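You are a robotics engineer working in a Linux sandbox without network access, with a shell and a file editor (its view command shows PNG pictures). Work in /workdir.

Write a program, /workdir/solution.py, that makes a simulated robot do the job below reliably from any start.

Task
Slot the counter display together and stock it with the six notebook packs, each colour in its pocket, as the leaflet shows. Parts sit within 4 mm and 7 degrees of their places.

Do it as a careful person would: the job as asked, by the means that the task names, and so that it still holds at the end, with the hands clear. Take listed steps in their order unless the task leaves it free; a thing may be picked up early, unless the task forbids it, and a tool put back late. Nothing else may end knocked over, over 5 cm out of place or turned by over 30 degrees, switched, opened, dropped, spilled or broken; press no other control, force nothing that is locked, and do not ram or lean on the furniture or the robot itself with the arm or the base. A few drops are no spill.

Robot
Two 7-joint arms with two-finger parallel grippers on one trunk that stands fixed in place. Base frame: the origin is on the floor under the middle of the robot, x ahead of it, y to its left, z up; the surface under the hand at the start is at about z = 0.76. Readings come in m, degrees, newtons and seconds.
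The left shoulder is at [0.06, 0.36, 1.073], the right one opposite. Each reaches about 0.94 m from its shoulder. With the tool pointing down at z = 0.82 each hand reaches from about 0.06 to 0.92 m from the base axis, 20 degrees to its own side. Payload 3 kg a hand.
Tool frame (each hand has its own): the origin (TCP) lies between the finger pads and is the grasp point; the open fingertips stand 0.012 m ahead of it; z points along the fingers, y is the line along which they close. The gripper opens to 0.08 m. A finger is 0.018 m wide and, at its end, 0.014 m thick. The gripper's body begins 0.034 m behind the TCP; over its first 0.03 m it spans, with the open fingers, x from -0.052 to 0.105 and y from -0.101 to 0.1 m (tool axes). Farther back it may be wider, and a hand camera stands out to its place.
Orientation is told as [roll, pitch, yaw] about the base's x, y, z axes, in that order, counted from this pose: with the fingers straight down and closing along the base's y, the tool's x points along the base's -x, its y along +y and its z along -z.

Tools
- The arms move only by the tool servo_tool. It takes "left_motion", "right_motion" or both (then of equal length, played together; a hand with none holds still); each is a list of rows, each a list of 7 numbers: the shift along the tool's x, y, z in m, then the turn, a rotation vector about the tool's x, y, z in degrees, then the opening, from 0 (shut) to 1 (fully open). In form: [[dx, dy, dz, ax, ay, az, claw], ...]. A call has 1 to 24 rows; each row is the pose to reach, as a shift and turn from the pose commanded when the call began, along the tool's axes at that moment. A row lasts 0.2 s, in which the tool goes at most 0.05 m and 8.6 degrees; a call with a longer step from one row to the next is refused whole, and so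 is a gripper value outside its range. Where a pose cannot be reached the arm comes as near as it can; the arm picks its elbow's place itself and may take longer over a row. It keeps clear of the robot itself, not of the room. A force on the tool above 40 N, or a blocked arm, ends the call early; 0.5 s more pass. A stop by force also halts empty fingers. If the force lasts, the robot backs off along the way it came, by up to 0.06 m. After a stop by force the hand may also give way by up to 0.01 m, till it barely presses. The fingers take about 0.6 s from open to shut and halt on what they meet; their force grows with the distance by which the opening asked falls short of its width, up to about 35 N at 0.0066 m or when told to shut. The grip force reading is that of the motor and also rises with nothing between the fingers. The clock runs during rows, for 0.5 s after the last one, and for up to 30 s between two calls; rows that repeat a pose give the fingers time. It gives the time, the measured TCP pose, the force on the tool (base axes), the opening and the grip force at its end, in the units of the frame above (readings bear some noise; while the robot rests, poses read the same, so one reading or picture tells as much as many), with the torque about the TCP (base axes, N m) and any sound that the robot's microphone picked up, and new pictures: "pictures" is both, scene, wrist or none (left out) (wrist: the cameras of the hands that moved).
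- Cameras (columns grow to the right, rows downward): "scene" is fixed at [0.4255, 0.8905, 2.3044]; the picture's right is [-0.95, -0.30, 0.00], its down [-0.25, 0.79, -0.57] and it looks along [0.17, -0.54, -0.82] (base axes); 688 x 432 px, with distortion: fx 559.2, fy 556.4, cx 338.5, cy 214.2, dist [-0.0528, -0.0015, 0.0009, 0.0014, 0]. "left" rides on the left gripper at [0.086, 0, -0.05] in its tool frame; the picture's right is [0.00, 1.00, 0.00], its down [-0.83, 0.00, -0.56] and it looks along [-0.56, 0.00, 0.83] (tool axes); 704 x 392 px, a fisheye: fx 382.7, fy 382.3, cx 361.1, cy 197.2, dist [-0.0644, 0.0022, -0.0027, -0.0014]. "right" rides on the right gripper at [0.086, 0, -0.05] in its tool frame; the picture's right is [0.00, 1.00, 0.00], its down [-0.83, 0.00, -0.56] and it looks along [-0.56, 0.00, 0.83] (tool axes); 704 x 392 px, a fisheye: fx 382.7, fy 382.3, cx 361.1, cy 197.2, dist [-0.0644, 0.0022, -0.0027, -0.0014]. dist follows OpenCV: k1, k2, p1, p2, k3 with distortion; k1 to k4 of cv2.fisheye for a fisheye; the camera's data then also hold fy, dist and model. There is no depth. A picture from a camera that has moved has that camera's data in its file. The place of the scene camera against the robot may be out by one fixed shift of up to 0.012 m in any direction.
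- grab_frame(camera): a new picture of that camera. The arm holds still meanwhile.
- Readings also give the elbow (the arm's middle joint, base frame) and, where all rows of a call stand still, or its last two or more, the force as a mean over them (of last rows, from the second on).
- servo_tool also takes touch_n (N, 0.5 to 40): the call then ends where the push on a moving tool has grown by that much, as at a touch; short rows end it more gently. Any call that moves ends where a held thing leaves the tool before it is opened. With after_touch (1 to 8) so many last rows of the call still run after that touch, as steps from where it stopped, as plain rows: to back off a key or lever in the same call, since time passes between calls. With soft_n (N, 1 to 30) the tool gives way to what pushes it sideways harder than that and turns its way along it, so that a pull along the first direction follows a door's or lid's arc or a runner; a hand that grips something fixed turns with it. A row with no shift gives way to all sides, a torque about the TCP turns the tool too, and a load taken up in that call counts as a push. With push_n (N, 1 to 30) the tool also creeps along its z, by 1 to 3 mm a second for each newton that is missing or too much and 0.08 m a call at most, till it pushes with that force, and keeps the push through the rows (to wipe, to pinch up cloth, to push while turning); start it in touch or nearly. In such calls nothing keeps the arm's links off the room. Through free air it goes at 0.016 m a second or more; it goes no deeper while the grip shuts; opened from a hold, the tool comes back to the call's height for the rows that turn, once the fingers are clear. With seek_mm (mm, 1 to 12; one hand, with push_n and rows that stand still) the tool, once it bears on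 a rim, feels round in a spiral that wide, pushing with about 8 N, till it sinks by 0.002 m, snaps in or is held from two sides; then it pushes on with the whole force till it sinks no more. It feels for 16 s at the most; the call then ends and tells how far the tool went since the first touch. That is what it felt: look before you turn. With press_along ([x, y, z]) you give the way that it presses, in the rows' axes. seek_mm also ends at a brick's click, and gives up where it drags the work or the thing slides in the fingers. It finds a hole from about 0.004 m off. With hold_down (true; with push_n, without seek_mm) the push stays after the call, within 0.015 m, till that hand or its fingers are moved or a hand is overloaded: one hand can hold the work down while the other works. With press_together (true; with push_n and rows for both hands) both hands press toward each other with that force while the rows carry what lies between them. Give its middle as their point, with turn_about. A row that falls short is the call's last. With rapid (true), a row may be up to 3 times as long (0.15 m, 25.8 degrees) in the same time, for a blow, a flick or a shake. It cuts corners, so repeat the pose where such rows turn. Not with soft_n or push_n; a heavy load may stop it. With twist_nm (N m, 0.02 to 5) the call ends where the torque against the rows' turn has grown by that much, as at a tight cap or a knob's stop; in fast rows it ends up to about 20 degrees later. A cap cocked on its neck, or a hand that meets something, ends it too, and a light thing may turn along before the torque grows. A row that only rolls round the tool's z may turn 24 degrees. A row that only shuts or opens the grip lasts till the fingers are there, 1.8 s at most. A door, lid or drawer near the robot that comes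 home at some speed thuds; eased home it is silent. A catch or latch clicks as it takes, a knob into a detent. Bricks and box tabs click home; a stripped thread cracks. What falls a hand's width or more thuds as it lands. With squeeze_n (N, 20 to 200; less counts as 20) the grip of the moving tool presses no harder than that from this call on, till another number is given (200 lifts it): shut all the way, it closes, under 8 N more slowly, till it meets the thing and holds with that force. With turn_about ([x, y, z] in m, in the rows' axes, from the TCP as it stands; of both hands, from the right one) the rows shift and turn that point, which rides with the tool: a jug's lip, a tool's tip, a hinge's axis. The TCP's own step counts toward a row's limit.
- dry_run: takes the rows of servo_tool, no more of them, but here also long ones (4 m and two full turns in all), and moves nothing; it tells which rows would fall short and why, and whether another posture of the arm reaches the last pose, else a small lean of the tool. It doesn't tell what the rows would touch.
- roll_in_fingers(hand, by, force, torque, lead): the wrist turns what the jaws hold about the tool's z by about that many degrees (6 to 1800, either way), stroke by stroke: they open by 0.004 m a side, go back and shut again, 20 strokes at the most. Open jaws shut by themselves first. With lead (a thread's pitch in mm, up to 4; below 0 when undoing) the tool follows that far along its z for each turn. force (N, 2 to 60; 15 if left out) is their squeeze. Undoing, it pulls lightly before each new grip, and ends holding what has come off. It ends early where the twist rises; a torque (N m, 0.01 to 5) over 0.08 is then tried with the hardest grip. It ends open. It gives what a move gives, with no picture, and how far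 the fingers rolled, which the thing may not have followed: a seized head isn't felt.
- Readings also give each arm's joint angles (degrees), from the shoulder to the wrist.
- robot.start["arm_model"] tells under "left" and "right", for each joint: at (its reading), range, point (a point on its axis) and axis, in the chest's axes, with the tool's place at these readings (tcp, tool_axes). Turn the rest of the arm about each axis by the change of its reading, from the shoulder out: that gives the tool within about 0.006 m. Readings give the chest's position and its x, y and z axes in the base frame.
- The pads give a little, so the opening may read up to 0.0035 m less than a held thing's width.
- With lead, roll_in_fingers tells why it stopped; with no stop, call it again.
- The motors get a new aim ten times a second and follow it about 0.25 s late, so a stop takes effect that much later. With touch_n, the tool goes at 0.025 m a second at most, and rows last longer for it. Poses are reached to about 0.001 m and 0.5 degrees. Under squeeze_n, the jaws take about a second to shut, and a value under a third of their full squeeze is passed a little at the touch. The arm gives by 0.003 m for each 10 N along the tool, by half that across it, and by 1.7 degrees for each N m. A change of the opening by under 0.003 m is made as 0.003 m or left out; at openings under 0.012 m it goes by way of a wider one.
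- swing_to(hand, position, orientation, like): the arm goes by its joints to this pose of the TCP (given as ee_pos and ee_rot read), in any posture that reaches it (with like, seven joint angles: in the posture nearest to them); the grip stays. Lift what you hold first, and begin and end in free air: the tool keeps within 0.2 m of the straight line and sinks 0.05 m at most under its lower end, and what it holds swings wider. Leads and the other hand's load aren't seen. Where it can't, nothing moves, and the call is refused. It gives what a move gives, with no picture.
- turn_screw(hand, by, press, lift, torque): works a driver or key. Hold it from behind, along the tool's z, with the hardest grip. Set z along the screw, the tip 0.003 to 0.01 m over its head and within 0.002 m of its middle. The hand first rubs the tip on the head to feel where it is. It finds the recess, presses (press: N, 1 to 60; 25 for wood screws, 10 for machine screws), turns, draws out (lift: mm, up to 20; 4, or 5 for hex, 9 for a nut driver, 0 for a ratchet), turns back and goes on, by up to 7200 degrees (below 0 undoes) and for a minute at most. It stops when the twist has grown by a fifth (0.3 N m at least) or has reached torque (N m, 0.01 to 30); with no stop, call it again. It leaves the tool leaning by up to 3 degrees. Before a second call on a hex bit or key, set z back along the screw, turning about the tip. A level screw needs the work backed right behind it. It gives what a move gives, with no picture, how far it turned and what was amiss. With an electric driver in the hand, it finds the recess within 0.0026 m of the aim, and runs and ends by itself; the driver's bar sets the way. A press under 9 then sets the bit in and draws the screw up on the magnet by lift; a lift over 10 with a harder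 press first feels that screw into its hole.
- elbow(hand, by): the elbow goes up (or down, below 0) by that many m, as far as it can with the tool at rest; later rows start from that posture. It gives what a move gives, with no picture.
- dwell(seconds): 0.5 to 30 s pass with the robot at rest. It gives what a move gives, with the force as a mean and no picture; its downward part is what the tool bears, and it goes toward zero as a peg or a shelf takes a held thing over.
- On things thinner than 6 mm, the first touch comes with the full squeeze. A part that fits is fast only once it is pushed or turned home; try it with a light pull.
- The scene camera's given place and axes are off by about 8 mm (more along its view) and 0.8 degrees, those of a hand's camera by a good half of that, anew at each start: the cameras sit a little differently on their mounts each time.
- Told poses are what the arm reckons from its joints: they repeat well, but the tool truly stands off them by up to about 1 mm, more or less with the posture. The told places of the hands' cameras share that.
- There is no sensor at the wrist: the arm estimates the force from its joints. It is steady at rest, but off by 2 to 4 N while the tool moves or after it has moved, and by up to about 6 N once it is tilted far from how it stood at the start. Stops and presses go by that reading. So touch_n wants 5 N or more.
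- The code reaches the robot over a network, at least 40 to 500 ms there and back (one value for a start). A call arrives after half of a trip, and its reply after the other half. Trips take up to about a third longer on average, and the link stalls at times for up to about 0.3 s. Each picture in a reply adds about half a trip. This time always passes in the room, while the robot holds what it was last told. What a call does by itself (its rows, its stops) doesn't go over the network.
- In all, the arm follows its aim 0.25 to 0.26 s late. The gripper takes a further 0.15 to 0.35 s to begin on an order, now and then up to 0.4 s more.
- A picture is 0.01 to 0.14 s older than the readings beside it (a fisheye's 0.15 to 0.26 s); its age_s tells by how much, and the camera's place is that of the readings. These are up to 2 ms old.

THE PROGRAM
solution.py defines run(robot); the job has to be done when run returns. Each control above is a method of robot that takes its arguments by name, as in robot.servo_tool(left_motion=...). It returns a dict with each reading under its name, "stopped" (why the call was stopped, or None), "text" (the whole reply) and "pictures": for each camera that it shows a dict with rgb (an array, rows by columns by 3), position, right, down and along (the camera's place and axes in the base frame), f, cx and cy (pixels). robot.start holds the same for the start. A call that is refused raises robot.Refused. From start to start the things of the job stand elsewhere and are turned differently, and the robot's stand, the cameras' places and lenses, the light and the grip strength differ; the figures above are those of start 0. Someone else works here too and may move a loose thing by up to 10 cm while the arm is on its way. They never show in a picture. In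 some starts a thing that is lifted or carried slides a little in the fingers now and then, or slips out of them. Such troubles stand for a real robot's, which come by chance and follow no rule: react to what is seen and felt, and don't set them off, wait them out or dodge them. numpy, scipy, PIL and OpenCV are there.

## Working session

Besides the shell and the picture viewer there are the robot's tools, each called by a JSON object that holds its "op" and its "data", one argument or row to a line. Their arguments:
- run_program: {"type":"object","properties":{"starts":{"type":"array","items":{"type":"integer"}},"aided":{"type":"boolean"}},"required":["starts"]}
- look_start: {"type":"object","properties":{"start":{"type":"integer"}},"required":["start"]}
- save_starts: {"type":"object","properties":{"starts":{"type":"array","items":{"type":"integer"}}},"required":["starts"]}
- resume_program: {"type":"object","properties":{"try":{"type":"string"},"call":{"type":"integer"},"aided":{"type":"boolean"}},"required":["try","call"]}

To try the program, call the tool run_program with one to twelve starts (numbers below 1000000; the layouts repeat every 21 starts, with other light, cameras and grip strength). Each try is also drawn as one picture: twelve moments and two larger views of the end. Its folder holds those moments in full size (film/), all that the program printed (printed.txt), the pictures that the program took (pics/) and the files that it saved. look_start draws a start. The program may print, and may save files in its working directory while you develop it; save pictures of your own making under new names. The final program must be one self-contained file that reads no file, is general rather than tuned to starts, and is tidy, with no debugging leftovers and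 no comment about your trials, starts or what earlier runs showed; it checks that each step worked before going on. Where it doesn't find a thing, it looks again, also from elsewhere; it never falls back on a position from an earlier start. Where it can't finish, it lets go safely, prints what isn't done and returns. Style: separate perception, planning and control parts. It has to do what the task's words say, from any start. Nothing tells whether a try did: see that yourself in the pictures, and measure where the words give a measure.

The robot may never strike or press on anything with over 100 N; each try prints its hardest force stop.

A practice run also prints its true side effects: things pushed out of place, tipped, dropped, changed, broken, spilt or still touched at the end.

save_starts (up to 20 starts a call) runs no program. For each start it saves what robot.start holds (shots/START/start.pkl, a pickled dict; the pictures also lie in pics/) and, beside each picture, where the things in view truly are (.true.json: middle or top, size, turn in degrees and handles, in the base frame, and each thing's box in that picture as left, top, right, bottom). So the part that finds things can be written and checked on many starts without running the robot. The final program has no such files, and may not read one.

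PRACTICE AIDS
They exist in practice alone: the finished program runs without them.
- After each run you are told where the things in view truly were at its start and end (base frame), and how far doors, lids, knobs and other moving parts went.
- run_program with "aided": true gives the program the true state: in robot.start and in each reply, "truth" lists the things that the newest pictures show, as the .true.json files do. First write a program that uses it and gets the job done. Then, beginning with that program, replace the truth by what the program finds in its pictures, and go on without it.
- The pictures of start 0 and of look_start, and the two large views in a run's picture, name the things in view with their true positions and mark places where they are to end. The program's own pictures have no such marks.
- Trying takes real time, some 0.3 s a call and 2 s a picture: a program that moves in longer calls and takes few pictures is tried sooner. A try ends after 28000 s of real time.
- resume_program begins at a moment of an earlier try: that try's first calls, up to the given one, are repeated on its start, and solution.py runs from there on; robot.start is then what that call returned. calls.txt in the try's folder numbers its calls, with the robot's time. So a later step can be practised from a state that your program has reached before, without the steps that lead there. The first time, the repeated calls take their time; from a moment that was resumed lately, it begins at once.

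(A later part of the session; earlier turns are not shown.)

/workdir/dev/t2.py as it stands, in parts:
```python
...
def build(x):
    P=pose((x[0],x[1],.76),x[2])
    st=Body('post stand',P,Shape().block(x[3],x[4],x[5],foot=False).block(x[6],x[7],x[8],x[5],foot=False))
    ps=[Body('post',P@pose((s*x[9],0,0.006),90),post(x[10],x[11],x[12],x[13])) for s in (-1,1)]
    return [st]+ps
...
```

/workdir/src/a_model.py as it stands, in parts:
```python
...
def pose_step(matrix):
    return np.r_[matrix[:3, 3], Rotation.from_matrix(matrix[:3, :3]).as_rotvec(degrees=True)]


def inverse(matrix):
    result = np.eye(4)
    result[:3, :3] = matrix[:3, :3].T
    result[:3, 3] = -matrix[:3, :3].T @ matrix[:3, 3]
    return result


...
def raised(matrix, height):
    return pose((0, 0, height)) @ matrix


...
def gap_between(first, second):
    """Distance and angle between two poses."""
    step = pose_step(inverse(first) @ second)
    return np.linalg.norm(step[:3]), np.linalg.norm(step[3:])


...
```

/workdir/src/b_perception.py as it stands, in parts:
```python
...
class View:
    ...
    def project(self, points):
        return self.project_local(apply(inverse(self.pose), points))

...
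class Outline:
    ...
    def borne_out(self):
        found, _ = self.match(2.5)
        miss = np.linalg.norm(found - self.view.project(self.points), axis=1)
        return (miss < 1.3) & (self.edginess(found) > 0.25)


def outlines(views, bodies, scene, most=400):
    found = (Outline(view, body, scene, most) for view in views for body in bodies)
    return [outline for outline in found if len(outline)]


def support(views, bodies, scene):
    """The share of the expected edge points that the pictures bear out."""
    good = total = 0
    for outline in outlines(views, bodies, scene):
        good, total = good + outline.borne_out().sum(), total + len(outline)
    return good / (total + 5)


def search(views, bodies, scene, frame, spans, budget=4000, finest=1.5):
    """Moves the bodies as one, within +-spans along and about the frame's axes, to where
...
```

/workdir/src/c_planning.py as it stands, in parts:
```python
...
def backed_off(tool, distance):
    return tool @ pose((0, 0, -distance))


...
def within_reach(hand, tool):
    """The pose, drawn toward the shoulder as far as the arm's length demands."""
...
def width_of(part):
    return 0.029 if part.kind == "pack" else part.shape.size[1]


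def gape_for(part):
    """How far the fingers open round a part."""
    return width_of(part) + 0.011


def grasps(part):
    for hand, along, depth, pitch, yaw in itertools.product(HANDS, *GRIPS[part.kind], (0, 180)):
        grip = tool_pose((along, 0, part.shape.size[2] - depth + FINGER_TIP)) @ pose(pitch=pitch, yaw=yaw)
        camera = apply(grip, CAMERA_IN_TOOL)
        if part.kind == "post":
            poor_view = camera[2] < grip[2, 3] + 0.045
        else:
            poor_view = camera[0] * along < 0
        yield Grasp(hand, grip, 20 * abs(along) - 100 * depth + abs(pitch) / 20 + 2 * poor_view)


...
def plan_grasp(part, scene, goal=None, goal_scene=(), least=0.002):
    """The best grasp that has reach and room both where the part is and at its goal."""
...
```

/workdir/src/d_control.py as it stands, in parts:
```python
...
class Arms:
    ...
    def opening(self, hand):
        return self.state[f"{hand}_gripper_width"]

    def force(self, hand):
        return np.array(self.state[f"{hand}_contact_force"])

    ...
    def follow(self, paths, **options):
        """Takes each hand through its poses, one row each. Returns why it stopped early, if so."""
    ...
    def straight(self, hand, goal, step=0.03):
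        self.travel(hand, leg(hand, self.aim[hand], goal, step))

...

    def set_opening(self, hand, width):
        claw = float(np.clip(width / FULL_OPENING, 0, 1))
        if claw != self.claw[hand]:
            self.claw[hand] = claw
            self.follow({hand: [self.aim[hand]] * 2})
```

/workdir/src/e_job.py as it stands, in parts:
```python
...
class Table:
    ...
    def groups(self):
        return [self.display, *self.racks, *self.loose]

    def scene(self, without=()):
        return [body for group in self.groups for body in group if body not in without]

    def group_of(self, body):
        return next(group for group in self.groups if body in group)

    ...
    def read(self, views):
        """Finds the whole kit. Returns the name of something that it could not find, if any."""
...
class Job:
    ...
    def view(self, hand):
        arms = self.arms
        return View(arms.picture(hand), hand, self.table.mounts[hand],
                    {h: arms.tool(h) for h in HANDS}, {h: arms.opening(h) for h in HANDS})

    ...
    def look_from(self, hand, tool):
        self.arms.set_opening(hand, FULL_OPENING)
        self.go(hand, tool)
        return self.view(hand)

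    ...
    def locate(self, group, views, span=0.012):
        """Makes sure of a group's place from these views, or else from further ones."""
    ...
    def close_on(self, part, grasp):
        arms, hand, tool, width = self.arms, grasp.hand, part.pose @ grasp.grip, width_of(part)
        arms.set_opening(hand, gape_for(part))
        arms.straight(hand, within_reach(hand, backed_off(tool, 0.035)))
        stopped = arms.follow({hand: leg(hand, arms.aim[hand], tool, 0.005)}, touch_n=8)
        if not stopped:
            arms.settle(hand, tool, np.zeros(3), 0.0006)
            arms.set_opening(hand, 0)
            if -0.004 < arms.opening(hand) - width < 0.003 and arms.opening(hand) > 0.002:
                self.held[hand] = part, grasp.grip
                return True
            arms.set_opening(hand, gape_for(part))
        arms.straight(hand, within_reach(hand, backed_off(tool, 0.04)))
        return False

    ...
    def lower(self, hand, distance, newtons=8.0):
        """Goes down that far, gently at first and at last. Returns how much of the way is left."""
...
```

```bash
cd /workdir; cat dev/lib.py dev/paper.py dev/pp.sh dev/show.py; cat solution.py
```

```text
import sys, pickle, time, glob
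import numpy as np
np.set_printoptions(precision=4,suppress=True,linewidth=200)
src=''.join(open(f).read() for f in sorted(glob.glob('/workdir/src/[a-e]_*.py')))
exec(compile(src,'solution','exec'))
def mkview(p,mount=np.eye(4)):
    T=np.eye(4); T[:3,3],T[:3,:3]=p['ee']; far=pose((0,0,5))
    h=p['hand']; o='left' if h=='right' else 'right'
    return View(p,h,mount,{h:T,o:far},{h:p['width'],o:0.08})
def overlay(view,bodies,scene,sc=2,crop=None,match=True):
    im=cv2.resize(np.ascontiguousarray(view.rgb[:,:,::-1]),None,fx=sc,fy=sc,interpolation=cv2.INTER_CUBIC)
    for l in outlines([view],bodies,scene,2000):
        px=view.project(l.points); ok=l.borne_out()
        for (u,v),o in zip(px,ok):
            cv2.circle(im,(int(((u+.5)*sc-.5)*16),int(((v+.5)*sc-.5)*16)),14,(0,255,0) if o else (255,0,255),-1,cv2.LINE_AA,4)
    return np.ascontiguousarray(im[::-1,::-1])
def mosaic(ims,nc,fn='/workdir/v/a.png'):
    ims=list(ims)
    while len(ims)%nc: ims.append(ims[0]*0)
    cv2.imwrite(fn,np.vstack([np.hstack(ims[i:i+nc]) for i in range(0,len(ims),nc)]))
def at(kind,contents,place):
    g=loaded(kind,contents); place_bodies(g,place); return g
# kinematic dry run of the whole job with perfect perception
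from lib import *
LAY=pickle.load(open('layouts.pkl','rb'))
for s,p in {0:(.8946,-.356,-87),1:(.970,-.366,-99),9:(.933,-.388,-115),6:(.90,-.40,-110),15:(.93,-.40,-80),19:(.91,-.43,-100)}.items(): LAY[s]['post stand']=pose((*p[:2],.76),p[2])
class Fake:
    def __init__(s,st):
        s.start=st; s.T={h:pose(st[h+'_ee_pos'])@DOWN for h in HANDS}; s.w={h:.08 for h in HANDS}; s.n=0; s.rows=0; s.pics=0; s.worst=(1,''); s.grab=None
    def servo_tool(s,**kw):
        s.n+=1
        for h in HANDS:
            rows=kw.get(h+'_motion')
            if rows:
                P=[s.T[h]]+[s.T[h]@step_pose(r[:6]) for r in rows]; s.rows+=len(rows)
                for a,b in zip(P,P[1:]):
                    d,an=gap_between(a,b); assert d<=.05 and an<=8.6,(d,an)
                    L,tw=wrist(h,b)
                    if L>.7145 or abs(tw+45)>162: log.append('REACH') if log[-1:]!=['REACH'] else 0
                s.T[h]=rigid(P[-1]); s.w[h]=rows[-1][6]*.08
                if s.w[h]==0 and s.grab: s.w[h]=s.grab
                if h in job.held: s.w[h]=max(s.w[h],width_of(job.held[h][0]))
        if s.n>12:
            c=clearance(hand_movers(.08),inverse(s.T['right'])@s.T['left'],hand_movers(.08))[0]
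            if c<.04: print('   HANDS',round(c,3))
        out={'stopped':None}
        for h in HANDS:
            out.update({h+'_ee_pos':s.T[h][:3,3],h+'_ee_rot':Rotation.from_matrix((s.T[h]@DOWN)[:3,:3]).as_euler('xyz',degrees=True),h+'_gripper_width':s.w[h],h+'_contact_force':[0,0,10]})
        return out
def view(self,hand): fake.pics+=1; return None
Job.view=view
def read(self,views):
    for g in [self.display,*self.racks]: place_bodies(g,L[g[0].kind])
    self.loose=[[Body(*r)] for r in L['risers']]
    for p,c in zip(self.racks[1][1:],['red','purple','pink','blue','orange','green']): p.name=c+' pack'
Table.read=read; Table.calibrate=lambda *a:None; Table.confirm=Table.measure_part=Table.measure_held=lambda *a,**k:True
co=Job.close_on
def close_on(self,part,g):
    fake.grab=width_of(part); r=co(self,part,g); fake.grab=None
    pt=np.degrees(np.arccos(-g.grip[2,2])); cam=apply(g.grip,CAMERA_IN_TOOL)
    log.append(f"{part.name.replace(' ','')[:6]}:{g.hand[0]}{g.grip[0,3]*1e3:.0f}"+(f"p{pt:.0f}{'u' if cam[2]>g.grip[2,3]+.045 else 'd'}" if pt>1 else '')+(f"c{g.cost:.1f}" if g.cost>1.5 else ''))
    return r
Job.close_on=close_on
pr=Job.slide_rack
def pull(self,r,g): log.append('SLIDE%.0f/%.0f['%(gap_between(g,r[0].pose)[0]*1e3,gap_between(g,r[0].pose)[1])); pr(self,r,g); log.append(']')
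Job.slide_rack=pull
dp=Job.drag_plinth
def drag(self,st,sl): log.append('drag%d:%d/%d'%(len(st),min(map(len,st.values())),len(sl))); dp(self,st,sl)
Job.drag_plinth=drag
nu=Job.nudge
def nudge(self,r): b=r.pose; nu(self,r); log.append('NUDGE%.0f'%(gap_between(b,r.pose)[0]*1e3))
Job.nudge=nudge
ro=route
def route(*a):
    p,r=ro(*a)
    if r<.002: log.append('room%.0f'%(r*1e3))
    return p,r
for s in map(int,sys.argv[1:]):
    L=LAY[s]; fake=Fake(pickle.load(open(f'/workdir/shots/{s}/start.pkl','rb'))); job=Job(fake); log=[]; t=time.time()
    try:
        for stage in job.stages(): stage()
    except Trouble as e: log.append('TROUBLE '+str(e))
    print(s,job.site[:2,3],' '.join(log),f'| {fake.n} calls {fake.pics} pics {time.time()-t:.0f}s')
F='s/panel:l57/P/g; s/priceb:l-68c2.. lowboa:l-68c2.. highbo:l-68 tallbo:l-35/B4/; s/lowris/lr/g; s/tallri/tr/g; s/ calls.*pics//; s/bluepa:r0 //; s/redpac:r0 //; s/pinkpa:r0 purple:r0 //; s/header:l0/H/g; s/orange:r0 //; s/greenp:r0 //; s/SLIDE/S/g; s/drag/d/g'
(python paper.py 0 1 2 3 4 5 6 7 8 9 > /tmp/p1 2>&1 &  python paper.py 10 11 12 13 14 15 16 17 18 19 >/tmp/p2 2>&1; wait); cat /tmp/p1 /tmp/p2 | sed -e "$F" | cut -c1-400
import sys,pickle,cv2,numpy as np
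d=pickle.load(open(sys.argv[1],'rb')); out=sys.argv[2]; sc=float(sys.argv[3]); nc=int(sys.argv[4])
ims=[]
for n in sys.argv[5:]:
    im=np.ascontiguousarray(d[n]['rgb'][::-1,::-1,::-1]) if d[n].get('model')=='fisheye' else d[n]['rgb'][:,:,::-1]
    im=cv2.resize(im,None,fx=sc,fy=sc,interpolation=cv2.INTER_CUBIC); cv2.putText(im,n,(5,20),0,0.6,(0,255,255),2); ims.append(im)
while len(ims)%nc: ims.append(ims[0]*0)
cv2.imwrite(out,np.vstack([np.hstack(ims[i:i+nc]) for i in range(0,len(ims),nc)]))
import numpy as np, cv2, pickle
from scipy.spatial.transform import Rotation as Rot
np.set_printoptions(precision=4,suppress=True,linewidth=200)
R0=np.diag([-1.,1,-1])
def rpy2R(rpy): return Rot.from_euler('xyz',rpy,degrees=True).as_matrix()@R0
class Bot:
    def __init__(s,robot):
        s.r=robot; s.last=robot.start; s.shots={}
        s.open={h:s.last[h+'_gripper_width']/0.08 for h in ('left','right')}
        s.cmd={h:s.pose(h) for h in ('left','right')}
    def pose(s,h): return np.array(s.last[h+'_ee_pos']),rpy2R(s.last[h+'_ee_rot'])
    def move(s,h,p=None,R=None,op=None,step=0.045,astep=8,hold=0,quiet=False,**kw):
        p0,Rr=s.cmd[h]
        p=p0 if p is None else np.array(p,float); R=Rr if R is None else R
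        if op is not None: s.open[h]=op
        for _ in range(4):
            p0,Rr=s.cmd[h]
            d=Rr.T@(p-p0); rv=Rot.from_matrix(Rr.T@R).as_rotvec(degrees=True)
            n=max(1,int(np.ceil(max(np.linalg.norm(d)/step,np.linalg.norm(rv)/astep))))
            fr=[min(1,(i+1)/n) for i in range(min(n+hold,24))]
            rows=[[*(d*f),*(rv*f),min(1,s.open[h])] for f in fr]
            s.last=s.r.servo_tool(**{h+'_motion':[[float(x) for x in r] for r in rows]},**kw)
            s.cmd[h]=(p0+Rr@d*fr[-1],Rr@Rot.from_rotvec(rv*fr[-1],degrees=True).as_matrix())
            if s.last['stopped']: print('STOP',s.last['stopped']); s.cmd[h]=s.pose(h); break
            if n<=24: break
        p0,Rr=s.pose(h)
        if np.linalg.norm(p0-s.cmd[h][0])>0.005 or 'push_n' in kw: s.cmd[h]=s.pose(h)
        if not quiet: print(h,'at',p0,s.last[h+'_ee_rot'],'err',np.round((p-p0)*1000,1),np.round(Rot.from_matrix(R@Rr.T).as_rotvec(degrees=True),1),'F',s.last[h+'_contact_force'],'w',s.last[h+'_gripper_width'],s.last[h+'_gripper_force'],'t',s.last['time_s'])
        return s.last
    def shot(s,h,name):
        r=s.r.grab_frame(camera=h); p=dict(r['pictures'][h]); s.shots[name]=p
        if h!='scene': p.update(hand=h,ee=s.pose(h),width=s.last[h+'_gripper_width'],q=s.last[h+'_joint angles'])
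        return p
    def save(s,fn='shots.pkl'): pickle.dump(s.shots,open(fn,'wb'))
def run(robot):
    b=Bot(robot)
    def look(h,name,p,rpy):
        b.move(h,p,rpy2R(rpy),hold=1,quiet=True); b.shot(h,name)
    b.move('left',[0.42,0.30,1.12],quiet=True)
    look('right','A',[0.40,-0.2,1.12],[0,0,0])
    look('left','A_l',[0.40,0.22,1.12],[0,0,0])
    look('right','B',[0.62,-0.22,1.12],[0,0,0])
    look('left','B_l',[0.60,0.25,1.12],[0,0,0])
    look('right','C',[0.76,-0.36,1.13],[0,-10,0])
    if abs(robot.start['left_ee_pos'][0]-0.5962)<1e-3:
        look('right','k2',[0.76,-0.24,1.08],[0,0,-80])
        look('right','k3',[0.76,-0.52,1.08],[0,0,80])
        look('right','k4',[0.80,-0.38,1.10],[0,-25,0])
        look('right','k5',[0.84,-0.26,1.08],[0,-20,-50])
        look('right','k5b',[0.84,-0.24,0.98],[0,-20,-60])
        b.move('right',[0.8,-0.24,1.1],rpy2R([0,-10,-50]),quiet=True)
        b.move('right',[0.6,-0.36,1.1],rpy2R([0,0,0]),quiet=True)
        look('right','k0',[0.58,-0.38,0.97],[0,0,0])
        look('right','k1',[0.70,-0.17,0.92],[0,0,-90])
        look('left','r2',[0.68,0.46,0.95],[0,0,-90])
        look('left','r3',[0.80,0.46,0.97],[0,0,-90])
        look('left','r4',[0.55,0.42,0.93],[0,0,-50])
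    b.save()
```

View /workdir/start0/pics/000_scene.png

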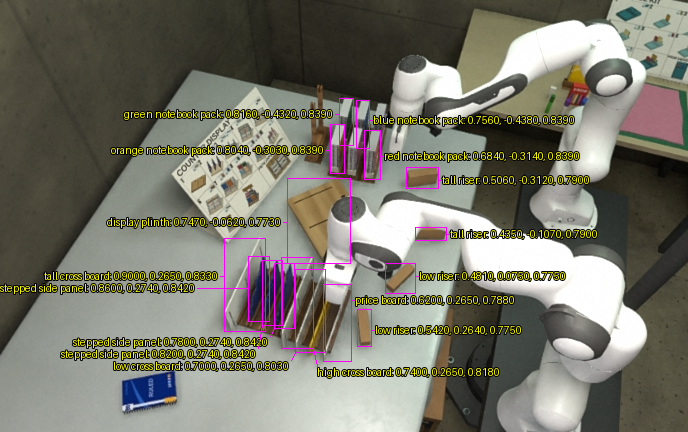

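```bash
cd /workdir; cat > dev/tail.py <<'EOF'


# ---------------- DEV TAIL ----------------
import pickle as _pk, base64 as _b64, time as _tm, traceback as _tb, zlib as _zl
np.set_printoptions(precision=4, suppress=True, linewidth=220)
_CFG = __CFG__
_S = dict(n=0, t=0.0, truth={}, job=None, k=0, shots={})
def _log(*a): print(f"[{_S['n']:4d} {_S['t']:6.1f}]", *a)
def _fmt(T):
    e = Rotation.from_matrix(T[:3, :3]).as_euler('xyz', degrees=True)
    return '(%.1f %.1f %.1f | %.2f %.2f %.2f)' % (*(T[:3, 3] * 1e3), *e)
def _d(a, b):
    s = pose_step(inverse(a) @ b)
    return '(%.2f %.2f %.2f | %.2f %.2f %.2f)' % (*(s[:3] * 1e3), *s[3:])
class _Robot:
    def __init__(s, r): s.r = r; s.start = r.start; s.Refused = r.Refused; _S['t'] = r.start['time_s']
    def __getattr__(s, name):
        f = getattr(s.r, name)
        def g(**kw):
            _S['n'] += 1
            out = f(**kw); _S['t'] = out.get('time_s', _S['t'])
            if out.get('truth'): _S['truth'] = out['truth']
            if name != 'grab_frame':
                hs = [h for h in HANDS if h + '_motion' in kw or kw.get('hand') == h]
                snd = [l for l in out.get('text', '').split('\n') if 'sound' in l.lower() or 'heard' in l.lower() or 'fell short' in l.lower()]
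                if out.get('stopped') or snd or _CFG.get('verbose') or 'touch_n' in kw:
                    _log('   .', name, {k: v for k, v in kw.items() if 'motion' not in k}, 'STOP ' + str(out['stopped'])[:110] if out.get('stopped') else '', *snd,
                         *[f"{h[0]} {np.array(out[h + '_ee_pos'])} F{out[h + '_contact_force']} w{out[h + '_gripper_width']}" for h in hs])
            return out
        return g
def _overlay(view, bodies, scene, sc=1.5):
    im = cv2.resize(np.ascontiguousarray(view.rgb[:, :, ::-1]), None, fx=sc, fy=sc, interpolation=cv2.INTER_CUBIC)
    for l in outlines([view], bodies, scene, 300):
        for (u, v), o in zip(view.project(l.points), l.borne_out()):
            cv2.circle(im, (int(((u + .5) * sc - .5) * 16), int(((v + .5) * sc - .5) * 16)), 14, (0, 255, 0) if o else (255, 0, 255), -1, cv2.LINE_AA, 4)
    return np.ascontiguousarray(im[::-1, ::-1])
def _save(tag, views, bodies, scene, force=False):
    if not (_CFG.get('overlays') or force): return
    ims = [_overlay(v, bodies, scene, 1.5 if len(views) < 3 else 1) for v in views[:8]]
    nc = 1 if len(ims) < 3 else 2
    while len(ims) % nc: ims.append(ims[0] * 0)
    _S['k'] += 1
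    cv2.imwrite(f"o{_S['n']:04d}_{_S['k']:03d}_{tag.replace(' ', '_')}.jpg", np.vstack([np.hstack(ims[i:i + nc]) for i in range(0, len(ims), nc)]))
def _wrap(cls, name, before=None, after=None):
    f = getattr(cls, name)
    def g(self, *a, **k):
        ctx = before(self, *a, **k) if before else None
        r = f(self, *a, **k)
        if after: after(self, ctx, r, *a, **k)
        return r
    setattr(cls, name, g)
__HOOKS__
class _P(_pk.Pickler):
    def persistent_id(s, o):
        if isinstance(o, Shape): return 'S' + next(k for k, v in SHAPES.items() if v is o)
        if isinstance(o, _Robot): return 'R'
        if isinstance(o, type) and o.__name__ in globals() and globals()[o.__name__] is o and o.__module__ == __name__: return 'C' + o.__name__
        return None
    def reducer_override(s, o):
        if type(o).__module__ == __name__ and not isinstance(o, (type, Shape, _Robot)) and hasattr(o, '__dict__'):
            import copyreg
            return copyreg._reconstructor, (type(o), object, None), {k: v for k, v in o.__dict__.items() if k != 'state'}
        return NotImplemented
class _U(_pk.Unpickler):
    def persistent_load(s, i): return SHAPES[i[1:]] if i[0] == 'S' else _S['robot'] if i == 'R' else globals()[i[1:]]
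def _dump(job, tag):
    with open(f"state_{_S['n']:04d}_{tag.replace(' ', '_')}.pkl", 'wb') as f: _P(f).dump(job)
_run = run
def run(robot):
    import io
    _S['robot'] = robot = _Robot(robot)
    if _CFG.get('state'):
        job = _U(io.BytesIO(_zl.decompress(_b64.b64decode(_CFG['state'])))).load()
        job.arms.state = robot.start; _S['n'] = _CFG['call']
        def init(self, robot): self.__dict__.update(job.__dict__)
        Job.__init__ = init
    t = _tm.process_time()
    try: _run(robot)
    except _Done: _log('DEV STOP')
    except Exception: _log('EXC', _tb.format_exc()[-1500:])
    _log('end; cpu %.0f' % (_tm.process_time() - t))
    if _CFG.get('shots'): _pk.dump(_S['shots'], open('shots.pkl', 'wb'))
EOF
cat > dev/hooks.py <<'EOF'
class _Done(BaseException): pass
def _rel(tb, p): return _fmt(inverse(tb.display[0].pose) @ p.pose)
_wrap(Table, 'read', None, lambda s, c, r, views: (_log('read ->', r, *[f"\n      {g[0].kind} {_fmt(g[0].pose)} sup {support(views, g, s.scene()):.2f}" for g in s.groups], [p.name for p in s.racks[1][1:]]), _save('read', views, s.scene(), s.scene(), r is not None)))
_wrap(Table, 'calibrate', None, lambda s, c, r, views, groups: (_log('mounts', *[_d(np.eye(4), s.mounts[h]) for h in HANDS], 'plinth', _fmt(s.display[0].pose)), len(groups) == 1 and _save('calib', views, groups[0], s.scene())))
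_wrap(Table, 'confirm', lambda s, v, g, *a, **k: g[0].pose, lambda s, c, r, views, g, *a, **k: ((not r or gap_between(c, g[0].pose)[0] > 0.001) and _log('  confirm', g[0].kind, r, _d(c, g[0].pose), 'sup %.2f' % support(views, g, s.scene())), not r and _save('NOconfirm ' + g[0].kind, views, g, s.scene(), True)))
_wrap(Table, 'find_again', lambda s, v, g: g[0].pose, lambda s, c, r, views, g: (_log('  find_again', g[0].kind, r, _d(c, g[0].pose)), _save('again ' + g[0].kind, views, g, s.scene(), True)))
_wrap(Table, 'measure_part', lambda s, v, p, *a, **k: p.pose, lambda s, c, r, views, p, *a, **k: (_log('  part', p.name, r, _d(c, p.pose), 'sup %.2f' % support(views, [p], s.scene())), _save('part ' + p.name, views, [p], s.scene(), not r)))
_wrap(Table, 'measure_held', lambda s, v, p, *a, **k: (p.pose, s.display[0].pose), lambda s, c, r, views, p, *a, **k: (_log('  held', r, 'moved', _d(c[0], p.pose), 'disp', _d(c[1], s.display[0].pose), 'rel', _rel(s, p), 'sup', *['%.2f' % support([v], [p], [*s.scene(), p]) for v in views]), _save('held ' + p.name, views, [p, *s.display], [*s.scene(), p], not r)))
def _stage(name):
    def before(s, *a, **k):
        tag = name + (' ' + a[0] if a and isinstance(a[0], str) else '')
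        _S['stage'] = _S.get('stage', 0) + 1
        _dump(s, tag); _log('=====', tag)
        if _S['stage'] > _CFG.get('stages', 99): raise _Done()
    _wrap(Job, name, before)
for _n in ('survey', 'bring_plinth', 'calibrate', 'fit'): _stage(_n)
_wrap(Job, 'close_on', None, lambda s, c, r, p, g: _log(' close_on', p.name, g.hand, _fmt(g.grip @ DOWN), r, 'w', s.arms.opening(g.hand)))
_wrap(Job, 'lower', None, lambda s, c, r, h, d, *a: _log('  lower %.1f left %.1f' % (d * 1e3, r * 1e3)))
_wrap(Job, 'drag_plinth', lambda s, st, sl: _log(' drag', {h: (len(t), _fmt(t[0] @ DOWN)) for h, t in st.items()}, 'of', len(sl), _fmt(sl[0]), '->', _fmt(sl[-1])), lambda s, c, r, *a: _log(' dragged to', _fmt(s.table.display[0].pose)))
_wrap(Job, 'slide_rack', lambda s, r, g: _log(' slide', r[0].kind, _d(r[0].pose, g)))
_wrap(Job, 'nudge', lambda s, r: _log(' nudge', r.kind, _fmt(r.pose)))
EOF
cat > build.py <<'EOF'
#!/usr/bin/env python3
"""build.py final | build.py [key=value ...] [state=runs/.../state_xxx.pkl]"""
import sys, glob, base64, zlib, re
src = ''.join(open(f).read() for f in sorted(glob.glob('/workdir/src/[a-e]_*.py')))
if sys.argv[1:] != ['final']:
    cfg = {}
    for a in sys.argv[1:]:
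        k, v = a.split('=')
        if k == 'state':
            cfg['state'] = base64.b64encode(zlib.compress(open(v, 'rb').read())).decode()
            cfg['call'] = int(re.search(r'state_(\d+)', v).group(1)); print('resume at call', cfg['call'])
        else: cfg[k] = eval(v)
    src += open('/workdir/dev/tail.py').read().replace('__HOOKS__', open('/workdir/dev/hooks.py').read()).replace('__CFG__', repr(cfg))
compile(src, 'solution.py', 'exec')
open('/workdir/solution.py', 'w').write(src)
print(len(src.splitlines()), 'lines')
EOF
cp solution.py dev/survey_old.py; python build.py overlays=1 stages=5; head -20 runs/005_start0/calls.txt
```

```text
1838 lines
1 2.2 s servo_tool
2 4.2 s servo_tool
3 4.4 s grab_frame
4 6.7 s servo_tool
5 6.9 s grab_frame
6 9.2 s servo_tool
7 9.5 s grab_frame
8 11.6 s servo_tool
9 11.8 s grab_frame
10 14.1 s servo_tool
11 14.3 s grab_frame
12 17.6 s servo_tool
13 17.8 s grab_frame
14 23.1 s servo_tool
15 23.4 s grab_frame
16 26.7 s servo_tool
17 26.9 s grab_frame
18 29.4 s servo_tool
19 29.7 s grab_frame
20 31.4 s servo_tool
```

{"op": "run_program", "data": {
  "starts": [0]
}}

```text
start 0: the program ran to its end; ended at 133 s after 77 calls; force stops 0; side effects: show riser3 broken; picture: runs/006_start0/film.png
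truly, at the start (base frame, m): display plinth middle [0.747, -0.062, 0.773], turned 136.0 degrees; stepped side panel middle [0.78, 0.274, 0.842], turned -90.0 degrees; stepped side panel middle [0.82, 0.274, 0.842], turned -90.0 degrees; stepped side panel middle [0.86, 0.274, 0.842], turned -90.0 degrees; price board middle [0.62, 0.265, 0.788], turned -90.0 degrees; low cross board middle [0.7, 0.265, 0.803], turned -90.0 degrees; high cross board middle [0.74, 0.265, 0.818], turned -90.0 degrees; tall cross board middle [0.9, 0.265, 0.833], turned -90.0 degrees; low riser middle [0.542, 0.264, 0.775], turned 112.0 degrees; low riser middle [0.481, 0.075, 0.775], turned 63.0 degrees; tall riser middle [0.506, -0.312, 0.79], turned -153.0 degrees; tall riser middle [0.435, -0.107, 0.79], turned -162.0 degrees; blue notebook pack middle [0.756, -0.438, 0.839], turned -85.0 degrees; orange notebook pack middle [0.804, -0.303, 0.839], turned -85.0 degrees; red notebook pack middle [0.684, -0.314, 0.839], turned -85.0 degrees; green notebook pack middle [0.816, -0.432, 0.839], turned -85.0 degrees
truly, at the end (base frame, m): display plinth middle [0.747, -0.062, 0.773], turned 136.0 degrees; stepped side panel middle [0.78, 0.274, 0.842], turned -90.0 degrees; stepped side panel middle [0.82, 0.274, 0.842], turned -90.0 degrees; stepped side panel middle [0.86, 0.274, 0.842], turned -90.0 degrees; price board middle [0.62, 0.265, 0.788], turned -90.0 degrees; low cross board middle [0.7, 0.265, 0.803], turned -90.0 degrees; high cross board middle [0.74, 0.265, 0.818], turned -90.0 degrees; tall cross board middle [0.9, 0.265, 0.833], turned -90.0 degrees; low riser middle [0.542, 0.264, 0.775], turned 112.0 degrees; low riser middle [0.481, 0.075, 0.775], turned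 63.0 degrees; tall riser middle [0.506, -0.312, 0.79], turned -153.0 degrees; tall riser middle [0.436, -0.111, 0.79], turned -161.0 degrees; blue notebook pack middle [0.756, -0.438, 0.839], turned -85.0 degrees; orange notebook pack middle [0.804, -0.303, 0.839], turned -85.0 degrees; red notebook pack middle [0.684, -0.314, 0.839], turned -85.0 degrees; green notebook pack middle [0.816, -0.432, 0.839], turned -85.0 degrees
tall riser (504.7 -312.6 760.0 | -0.00 0.00 26.46) sup 0.93 ['red pack', 'purple pack', 'pink pack', 'blue pack', 'orange pack', 'green pack']
[  14   19.5] ===== bring_plinth
[  17   48.2]   confirm tall riser True (2.00 -0.61 0.00 | 0.00 -0.00 -0.35) sup 0.86
[  20   53.8]    . servo_tool {'touch_n': 8}  r [ 0.4349 -0.1068  0.8192] F[0.5, 0.3, 0.2] w0.041
[  25   59.8]    . servo_tool {}  heard: crack r [ 0.4347 -0.1056  0.8182] F[1.3, -0.1, 0.2] w0.0251
[  27   62.5]  close_on tall riser right (0.0 0.0 59.0 | 0.00 0.00 0.00) False w 0.0408
[  33   71.3]    . servo_tool {'touch_n': 8}  r [ 0.4346 -0.1069  0.8191] F[0.9, 0.1, 0.6] w0.0408
[  37   76.6]  close_on tall riser right (0.0 0.0 59.0 | 0.00 0.00 0.00) False w 0.0405
[  40   79.9]   confirm tall riser True (-0.19 -1.10 -0.00 | -0.00 -0.00 0.47) sup 0.60
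[  43   85.5]    . servo_tool {'touch_n': 8}  r [ 0.4347 -0.1079  0.8192] F[0.4, 0.1, 2.5] w0.0405
[  47   90.6]  close_on tall riser right (0.0 0.0 59.0 | 0.00 0.00 0.00) False w 0.0405
[  50   93.8]   confirm tall riser True (0.03 -1.17 -0.00 | -0.00 0.00 0.43) sup 0.56
[  53   99.2]    . servo_tool {'touch_n': 8}  r [ 0.4351 -0.1096  0.8186] F[0.3, 1.7, -0.6] w0.0405
[  57  104.4]  close_on tall riser right (0.0 0.0 59.0 | 0.00 0.00 0.00) False w 0.0405
[  63  113.1]    . servo_tool {'touch_n': 8}  r [ 0.435  -0.1101  0.8188] F[0.1, -0.6, 0.5] w0.0405
[  67  118.2]  close_on tall riser right (0.0 0.0 59.0 | 0.00 0.00 0.00) False w 0.0405
[  70  121.4]   confirm tall riser True (0.09 -1.35 0.00 | -0.00 0.00 0.17) sup 0.59
[  73  127.2]    . servo_tool {'touch_n': 8}  r [ 0.4361 -0.1111  0.8193] F[1.1, -0.2, 1.0] w0.0405
[  77  132.5]  close_on tall riser right (0.0 0.0 59.0 | 0.00 0.00 0.00) False w 0.0405
[  77  132.5] EXC Traceback (most recent call last):
  File "solution.py", line 1834, in run
    try: _run(robot)
         ~~~~^^^^^^^
  File "solution.py", line 1733, in run
    stage()
    ~~~~~^^
  File "solution.py", line 1783, in g
    r = f(self, *a, **k)
  File "solution.py", line 1529, in bring_plinth
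    self.clear_away([Body("plinth", place) for place in slide[::2] + slide[-1:]])
    ~~~~~~~~~~~~~~~^^^^^^^^^^^^^^^^^^^^^^^^^^^^^^^^^^^^^^^^^^^^^^^^^^^^^^^^^^^^^^
  File "solution.py", line 1492, in clear_away
    hand = self.take(riser, lambda: plan(riser))
  File "solution.py", line 1414, in take
    raise Trouble(f"the {part.name} could not be gripped")
<run_path>.Trouble: the tall riser could not be gripped

[  77  132.5] end; cpu 25
```

```bash
cd /workdir; ls runs/006_start0 runs/006_start0/*/ | head -70; head -20 runs/006_start0/printed.txt; sed -n 14,30p runs/006_start0/calls.txt
```

```text
runs/006_start0:
calls.txt
film
film.png
o0014_001_read.jpg
pics
printed.txt
solution.py
state_0000_survey.pkl
state_0014_bring_plinth.pkl

runs/006_start0/film/:
00_0s.png
01_12s.png
02_19s.png
03_50s.png
04_61s.png
05_74s.png
06_80s.png
07_91s.png
08_102s.png
09_114s.png
10_120s.png
11_133s.png

runs/006_start0/pics/:
000_left.json
000_left.png
000_right.json
000_right.png
000_scene.json
000_scene.png
006_left.json
006_left.png
008_left.json
008_left.png
012_right.json
012_right.png
014_right.json
014_right.png
017_right.json
017_right.png
021_right.json
021_right.png
037_right.json
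037_right.png
050_right.json
050_right.png
062_right.json
062_right.png
075_right.json
075_right.png
087_right.json
087_right.png
[   0    0.0] ===== survey
[  14   19.5] mounts (2.54 -1.58 -3.61 | -0.20 0.54 -0.10) (-0.32 -0.17 0.62 | -0.24 -0.01 0.28) plinth (746.4 -61.9 760.0 | 0.00 0.00 136.13)
[  14   19.5] mounts (3.31 -1.94 -4.81 | -0.12 0.57 -0.12) (-0.30 -0.95 0.10 | -0.25 0.05 0.26) plinth (745.3 -61.3 760.0 | 0.00 0.00 136.17)
[  14   19.5] read -> None 
      plinth (745.3 -61.3 760.0 | 0.00 0.00 136.17) sup 0.95 
      board rack (758.6 266.2 760.0 | -0.00 -0.00 -89.99) sup 0.80 
      pack rack (749.7 -373.6 760.0 | 0.00 -0.00 -84.45) sup 0.77 
      post stand (893.3 -355.6 760.0 | 0.00 0.00 93.21) sup 0.84 
      tall riser (432.7 -106.4 760.0 | -0.00 -0.00 18.83) sup 0.90 
      low riser (540.2 265.0 760.0 | -0.00 0.00 112.40) sup 0.91 
      low riser (479.1 76.7 760.0 | -0.00 0.00 63.64) sup 0.90 
      tall riser (504.7 -312.6 760.0 | -0.00 0.00 26.46) sup 0.93 ['red pack', 'purple pack', 'pink pack', 'blue pack', 'orange pack', 'green pack']
[  14   19.5] ===== bring_plinth
[  17   48.2]   confirm tall riser True (2.00 -0.61 0.00 | 0.00 -0.00 -0.35) sup 0.86
[  20   53.8]    . servo_tool {'touch_n': 8}  r [ 0.4349 -0.1068  0.8192] F[0.5, 0.3, 0.2] w0.041
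[  25   59.8]    . servo_tool {}  heard: crack r [ 0.4347 -0.1056  0.8182] F[1.3, -0.1, 0.2] w0.0251
[  27   62.5]  close_on tall riser right (0.0 0.0 59.0 | 0.00 0.00 0.00) False w 0.0408
[  33   71.3]    . servo_tool {'touch_n': 8}  r [ 0.4346 -0.1069  0.8191] F[0.9, 0.1, 0.6] w0.0408
[  37   76.6]  close_on tall riser right (0.0 0.0 59.0 | 0.00 0.00 0.00) False w 0.0405
[  40   79.9]   confirm tall riser True (-0.19 -1.10 -0.00 | -0.00 -0.00 0.47) sup 0.60
14 19.7 s grab_frame
15 43.9 s servo_tool
16 48.2 s servo_tool
17 48.5 s grab_frame
18 50.2 s servo_tool
19 51.4 s servo_tool
20 53.8 s servo_tool
21 54.7 s servo_tool
22 55.9 s servo_tool
23 57.1 s servo_tool
24 58.2 s servo_tool
25 59.8 s servo_tool
26 61.4 s servo_tool
27 62.5 s servo_tool
28 64.6 s servo_tool
29 65.8 s servo_tool
30 66.0 s grab_frame
```

View /workdir/runs/006_start0/film.png

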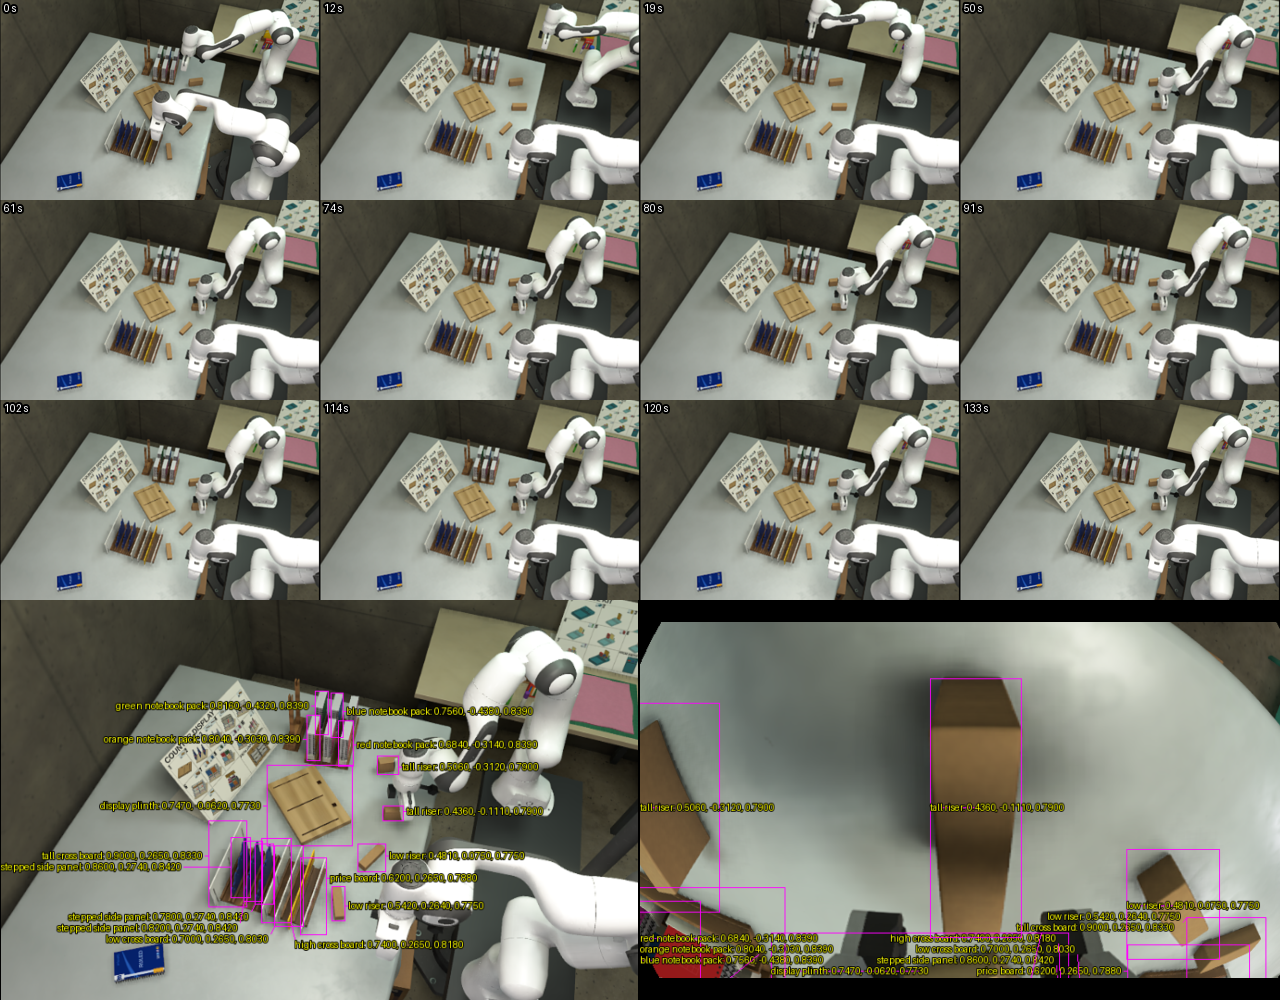

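```bash
cd /workdir; python - <<'EOF'
import re
s=open('build.py').read()
s=s.replace("        else: cfg[k] = eval(v)","        elif k == 'exp': exp = open(v).read()\n        else: cfg[k] = eval(v)").replace("    cfg = {}\n","    cfg = {}; exp = ''\n").replace("repr(cfg))\n","repr(cfg)) + exp\n")
open('build.py','w').write(s)
EOF
cat > dev/x_grip.py <<'EOF'
def _stages(self):
    arms, table = self.arms, self.table
    def test(part, plan):
        g = plan_grasp(part, table.scene()); h = g.hand
        v = [self.look_from(h, within_reach(h, backed_off(part.pose @ g.grip, 0.065)))]
        self.locate(table.group_of(part), v)
        tool = part.pose @ g.grip
        arms.set_opening(h, gape_for(part)); arms.straight(h, tool, 0.012)
        for w, sq in plan:
            arms.claw[h] = w / 0.08
            arms.follow({h: [arms.aim[h]] * 3}, squeeze_n=sq)
            _log(part.name, w, sq, 'width', arms.opening(h), 'force', arms.state[h + '_gripper_force'], arms.force(h))
        arms.straight(h, raised(tool, 0.01)); _log('lifted', arms.opening(h), arms.state[h + '_gripper_force'], arms.force(h)); self.view(h)
        arms.straight(h, tool)
        arms.set_opening(h, gape_for(part)); arms.straight(h, raised(tool, 0.06))
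    r = [g[0] for g in table.loose]
    test(r[0], [(0, 20), (0, 20)])
    test(r[3], [(0.029, 20), (0.026, 20), (0.023, 20)])
    test(r[1], [(0, 20), (0, 20), (0, 22), (0, 24), (0, 26), (0, 28), (0, 30), (0, 33), (0, 200)])
    p = table.racks[1][1:]
    test(p[0], [(0, 20), (0, 20), (0, 24), (0, 28), (0, 32), (0, 200)])
    test(p[1], [(0, 20), (0, 20)])
    return []
Job.stages = _stages
EOF
python build.py state=runs/006_start0/state_0014_bring_plinth.pkl exp=dev/x_grip.py
```

```text
resume at call 14
1862 lines
```

{"op": "resume_program", "data": {
  "try": "006_start0",
  "call": 14
}}

```text
start 0: the program ran to its end; ended at 139 s after 74 calls; force stops 0; side effects: none; picture: runs/007_start0/film.png
truly, at the start (base frame, m): display plinth middle [0.747, -0.062, 0.773], turned 136.0 degrees; stepped side panel middle [0.78, 0.274, 0.842], turned -90.0 degrees; stepped side panel middle [0.82, 0.274, 0.842], turned -90.0 degrees; stepped side panel middle [0.86, 0.274, 0.842], turned -90.0 degrees; price board middle [0.62, 0.265, 0.788], turned -90.0 degrees; low cross board middle [0.7, 0.265, 0.803], turned -90.0 degrees; high cross board middle [0.74, 0.265, 0.818], turned -90.0 degrees; tall cross board middle [0.9, 0.265, 0.833], turned -90.0 degrees; low riser middle [0.542, 0.264, 0.775], turned 112.0 degrees; low riser middle [0.481, 0.075, 0.775], turned 63.0 degrees; tall riser middle [0.506, -0.312, 0.79], turned -153.0 degrees; tall riser middle [0.435, -0.107, 0.79], turned -162.0 degrees; blue notebook pack middle [0.756, -0.438, 0.839], turned -85.0 degrees; orange notebook pack middle [0.804, -0.303, 0.839], turned -85.0 degrees; red notebook pack middle [0.684, -0.314, 0.839], turned -85.0 degrees; green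 notebook pack middle [0.816, -0.432, 0.839], turned -85.0 degrees
truly, at the end (base frame, m): display plinth middle [0.747, -0.062, 0.773], turned 136.0 degrees; stepped side panel middle [0.78, 0.274, 0.842], turned -90.0 degrees; stepped side panel middle [0.82, 0.274, 0.842], turned -90.0 degrees; stepped side panel middle [0.86, 0.274, 0.842], turned -90.0 degrees; price board middle [0.62, 0.265, 0.788], turned -90.0 degrees; low cross board middle [0.7, 0.265, 0.803], turned -90.0 degrees; high cross board middle [0.74, 0.265, 0.818], turned -90.0 degrees; tall cross board middle [0.9, 0.265, 0.833], turned -90.0 degrees; low riser middle [0.544, 0.264, 0.775], turned 112.0 degrees; low riser middle [0.481, 0.075, 0.775], turned 63.0 degrees; tall riser middle [0.506, -0.311, 0.79], turned -153.0 degrees; tall riser middle [0.435, -0.107, 0.79], turned -162.0 degrees; blue notebook pack middle [0.756, -0.438, 0.839], turned -85.0 degrees; orange notebook pack middle [0.804, -0.303, 0.839], turned -85.0 degrees; red notebook pack middle [0.685, -0.314, 0.839], turned -85.0 degrees; green notebook pack middle [0.816, -0.432, 0.839], turned -85.0 degrees
[  17   26.3]   confirm tall riser True (2.03 -0.51 0.00 | 0.00 -0.00 -0.44) sup 0.86
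[  20   32.5] tall riser 0 20 width 0.0289 force 20.3 [ 2.8 -1.5  0.9]
[  21   33.8] tall riser 0 20 width 0.0289 force 20.6 [ 3.  -1.5  1.3]
[  22   34.8] lifted 0.0289 20.3 [ 1.7  0.6 -0.4]
[  29   43.2]   confirm tall riser True (2.32 0.33 0.00 | 0.00 -0.00 0.28) sup 0.89
[  32   51.5] tall riser 0.029 20 width 0.0297 force 5.0 [-0.3  2.2  0.9]
[  33   53.1] tall riser 0.026 20 width 0.0292 force 15.2 [-0.2  2.1  0.8]
[  34   54.4] tall riser 0.023 20 width 0.0289 force 19.7 [-0.5  2.2  1.1]
[  35   55.4] lifted 0.0289 20.4 [ 1.3  0.1 -1.5]
[  42   64.7]   confirm low riser True (-2.47 -3.33 0.00 | 0.00 -0.00 0.09) sup 0.88
[  45   70.6] low riser 0 20 width 0.0289 force 20.1 [-1.9 -0.9 -1.9]
[  46   71.9] low riser 0 20 width 0.0289 force 20.7 [-2.  -0.8 -2.1]
[  47   73.3] low riser 0 22 width 0.0289 force 20.2 [-2.  -0.9 -2.1]
[  48   74.7] low riser 0 24 width 0.0289 force 20.4 [-2.1 -0.9 -2.2]
[  49   76.0] low riser 0 26 width 0.0289 force 20.6 [-2.  -0.9 -2.1]
[  50   77.4] low riser 0 28 width 0.0286 force 27.2 [-1.9 -0.8 -2. ]
[  51   78.8] low riser 0 30 width 0.0286 force 27.1 [-1.9 -0.8 -1.8]
[  52   80.1] low riser 0 33 width 0.0281 force 33.1 [-1.8 -0.7 -1.8]
[  53   81.5] low riser 0 200 width 0.0281 force 33.0 [-2.  -0.7 -1.9]
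[  54   82.6] lifted 0.0281 33.6 [ 0.6 -0.1 -0.8]
[  61   93.1]   confirm pack rack True (-1.13 1.58 -0.00 | -0.00 0.00 -0.09) sup 0.78
[  64  101.2] red pack 0 20 width 0.0297 force 21.5 [-0.7 -0.5  0.4]
[  65  102.5] red pack 0 20 width 0.0297 force 21.5 [-0.2 -0.2  0.1]
[  66  103.9] red pack 0 24 width 0.0297 force 21.1 [-1.  -0.1  0.5]
[  67  105.3] red pack 0 28 width 0.0297 force 27.7 [ 0.1 -0.3  0.1]
[  68  106.7] red pack 0 32 width 0.0297 force 35.1 [-0.6 -0.3  0.7]
[  69  108.0] red pack 0 200 width 0.0297 force 35.5 [0.  0.2 0.1]
[  70  109.1] lifted 0.0297 35.0 [ 2.4  1.  -2.7]
[  80  123.3] purple pack 0 20 width 0.0294 force 17.2 [ 0.  -0.2 -0.4]
[  81  124.7] purple pack 0 20 width 0.0294 force 17.3 [ 0.  -0.1 -0.4]
[  82  126.4] lifted 0.0294 17.2 [ 0.2  0.  -2.4]
[  88  139.3] end; cpu 1
```

```bash
cd /workdir; python - <<'EOF'
s=open('src/d_control.py').read()
s=s.replace('''    def set_opening(self, hand, width):
        claw = float(np.clip(width / FULL_OPENING, 0, 1))
        if claw != self.claw[hand]:
            self.claw[hand] = claw
            self.follow({hand: [self.aim[hand]] * 2})
''','''    def set_opening(self, hand, width, squeeze=200):
        claw = float(np.clip(width / FULL_OPENING, 0, 1))
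        if claw != self.claw[hand]:
            self.claw[hand] = claw
            self.follow({hand: [self.aim[hand]] * 2}, squeeze_n=squeeze)
''')
open('src/d_control.py','w').write(s)
s=open('src/c_planning.py').read()
s=s.replace('''def grasps(part):''','''def hold_for(part):
    """The opening to ask for and the hardest squeeze: the risers are light cartons."""
    if "riser" in part.kind:
        return width_of(part) - 0.004, 20
    return 0.0, 24 if part.kind == "pack" else 200


def grasps(part):''')
open('src/c_planning.py','w').write(s)
s=open('src/e_job.py').read()
s=s.replace('''            arms.set_opening(hand, 0)
            if -0.004 < arms.opening(hand) - width < 0.003 and arms.opening(hand) > 0.002:''','''            asked, squeeze = hold_for(part)
            arms.set_opening(hand, asked, squeeze)
            if max(asked + 0.002, width - 0.003) < arms.opening(hand) < width + 0.003:''')
open('src/e_job.py','w').write(s)
EOF
python build.py overlays=1 stages=4 state=runs/006_start0/state_0014_bring_plinth.pkl
```

```text
resume at call 14
1846 lines
```

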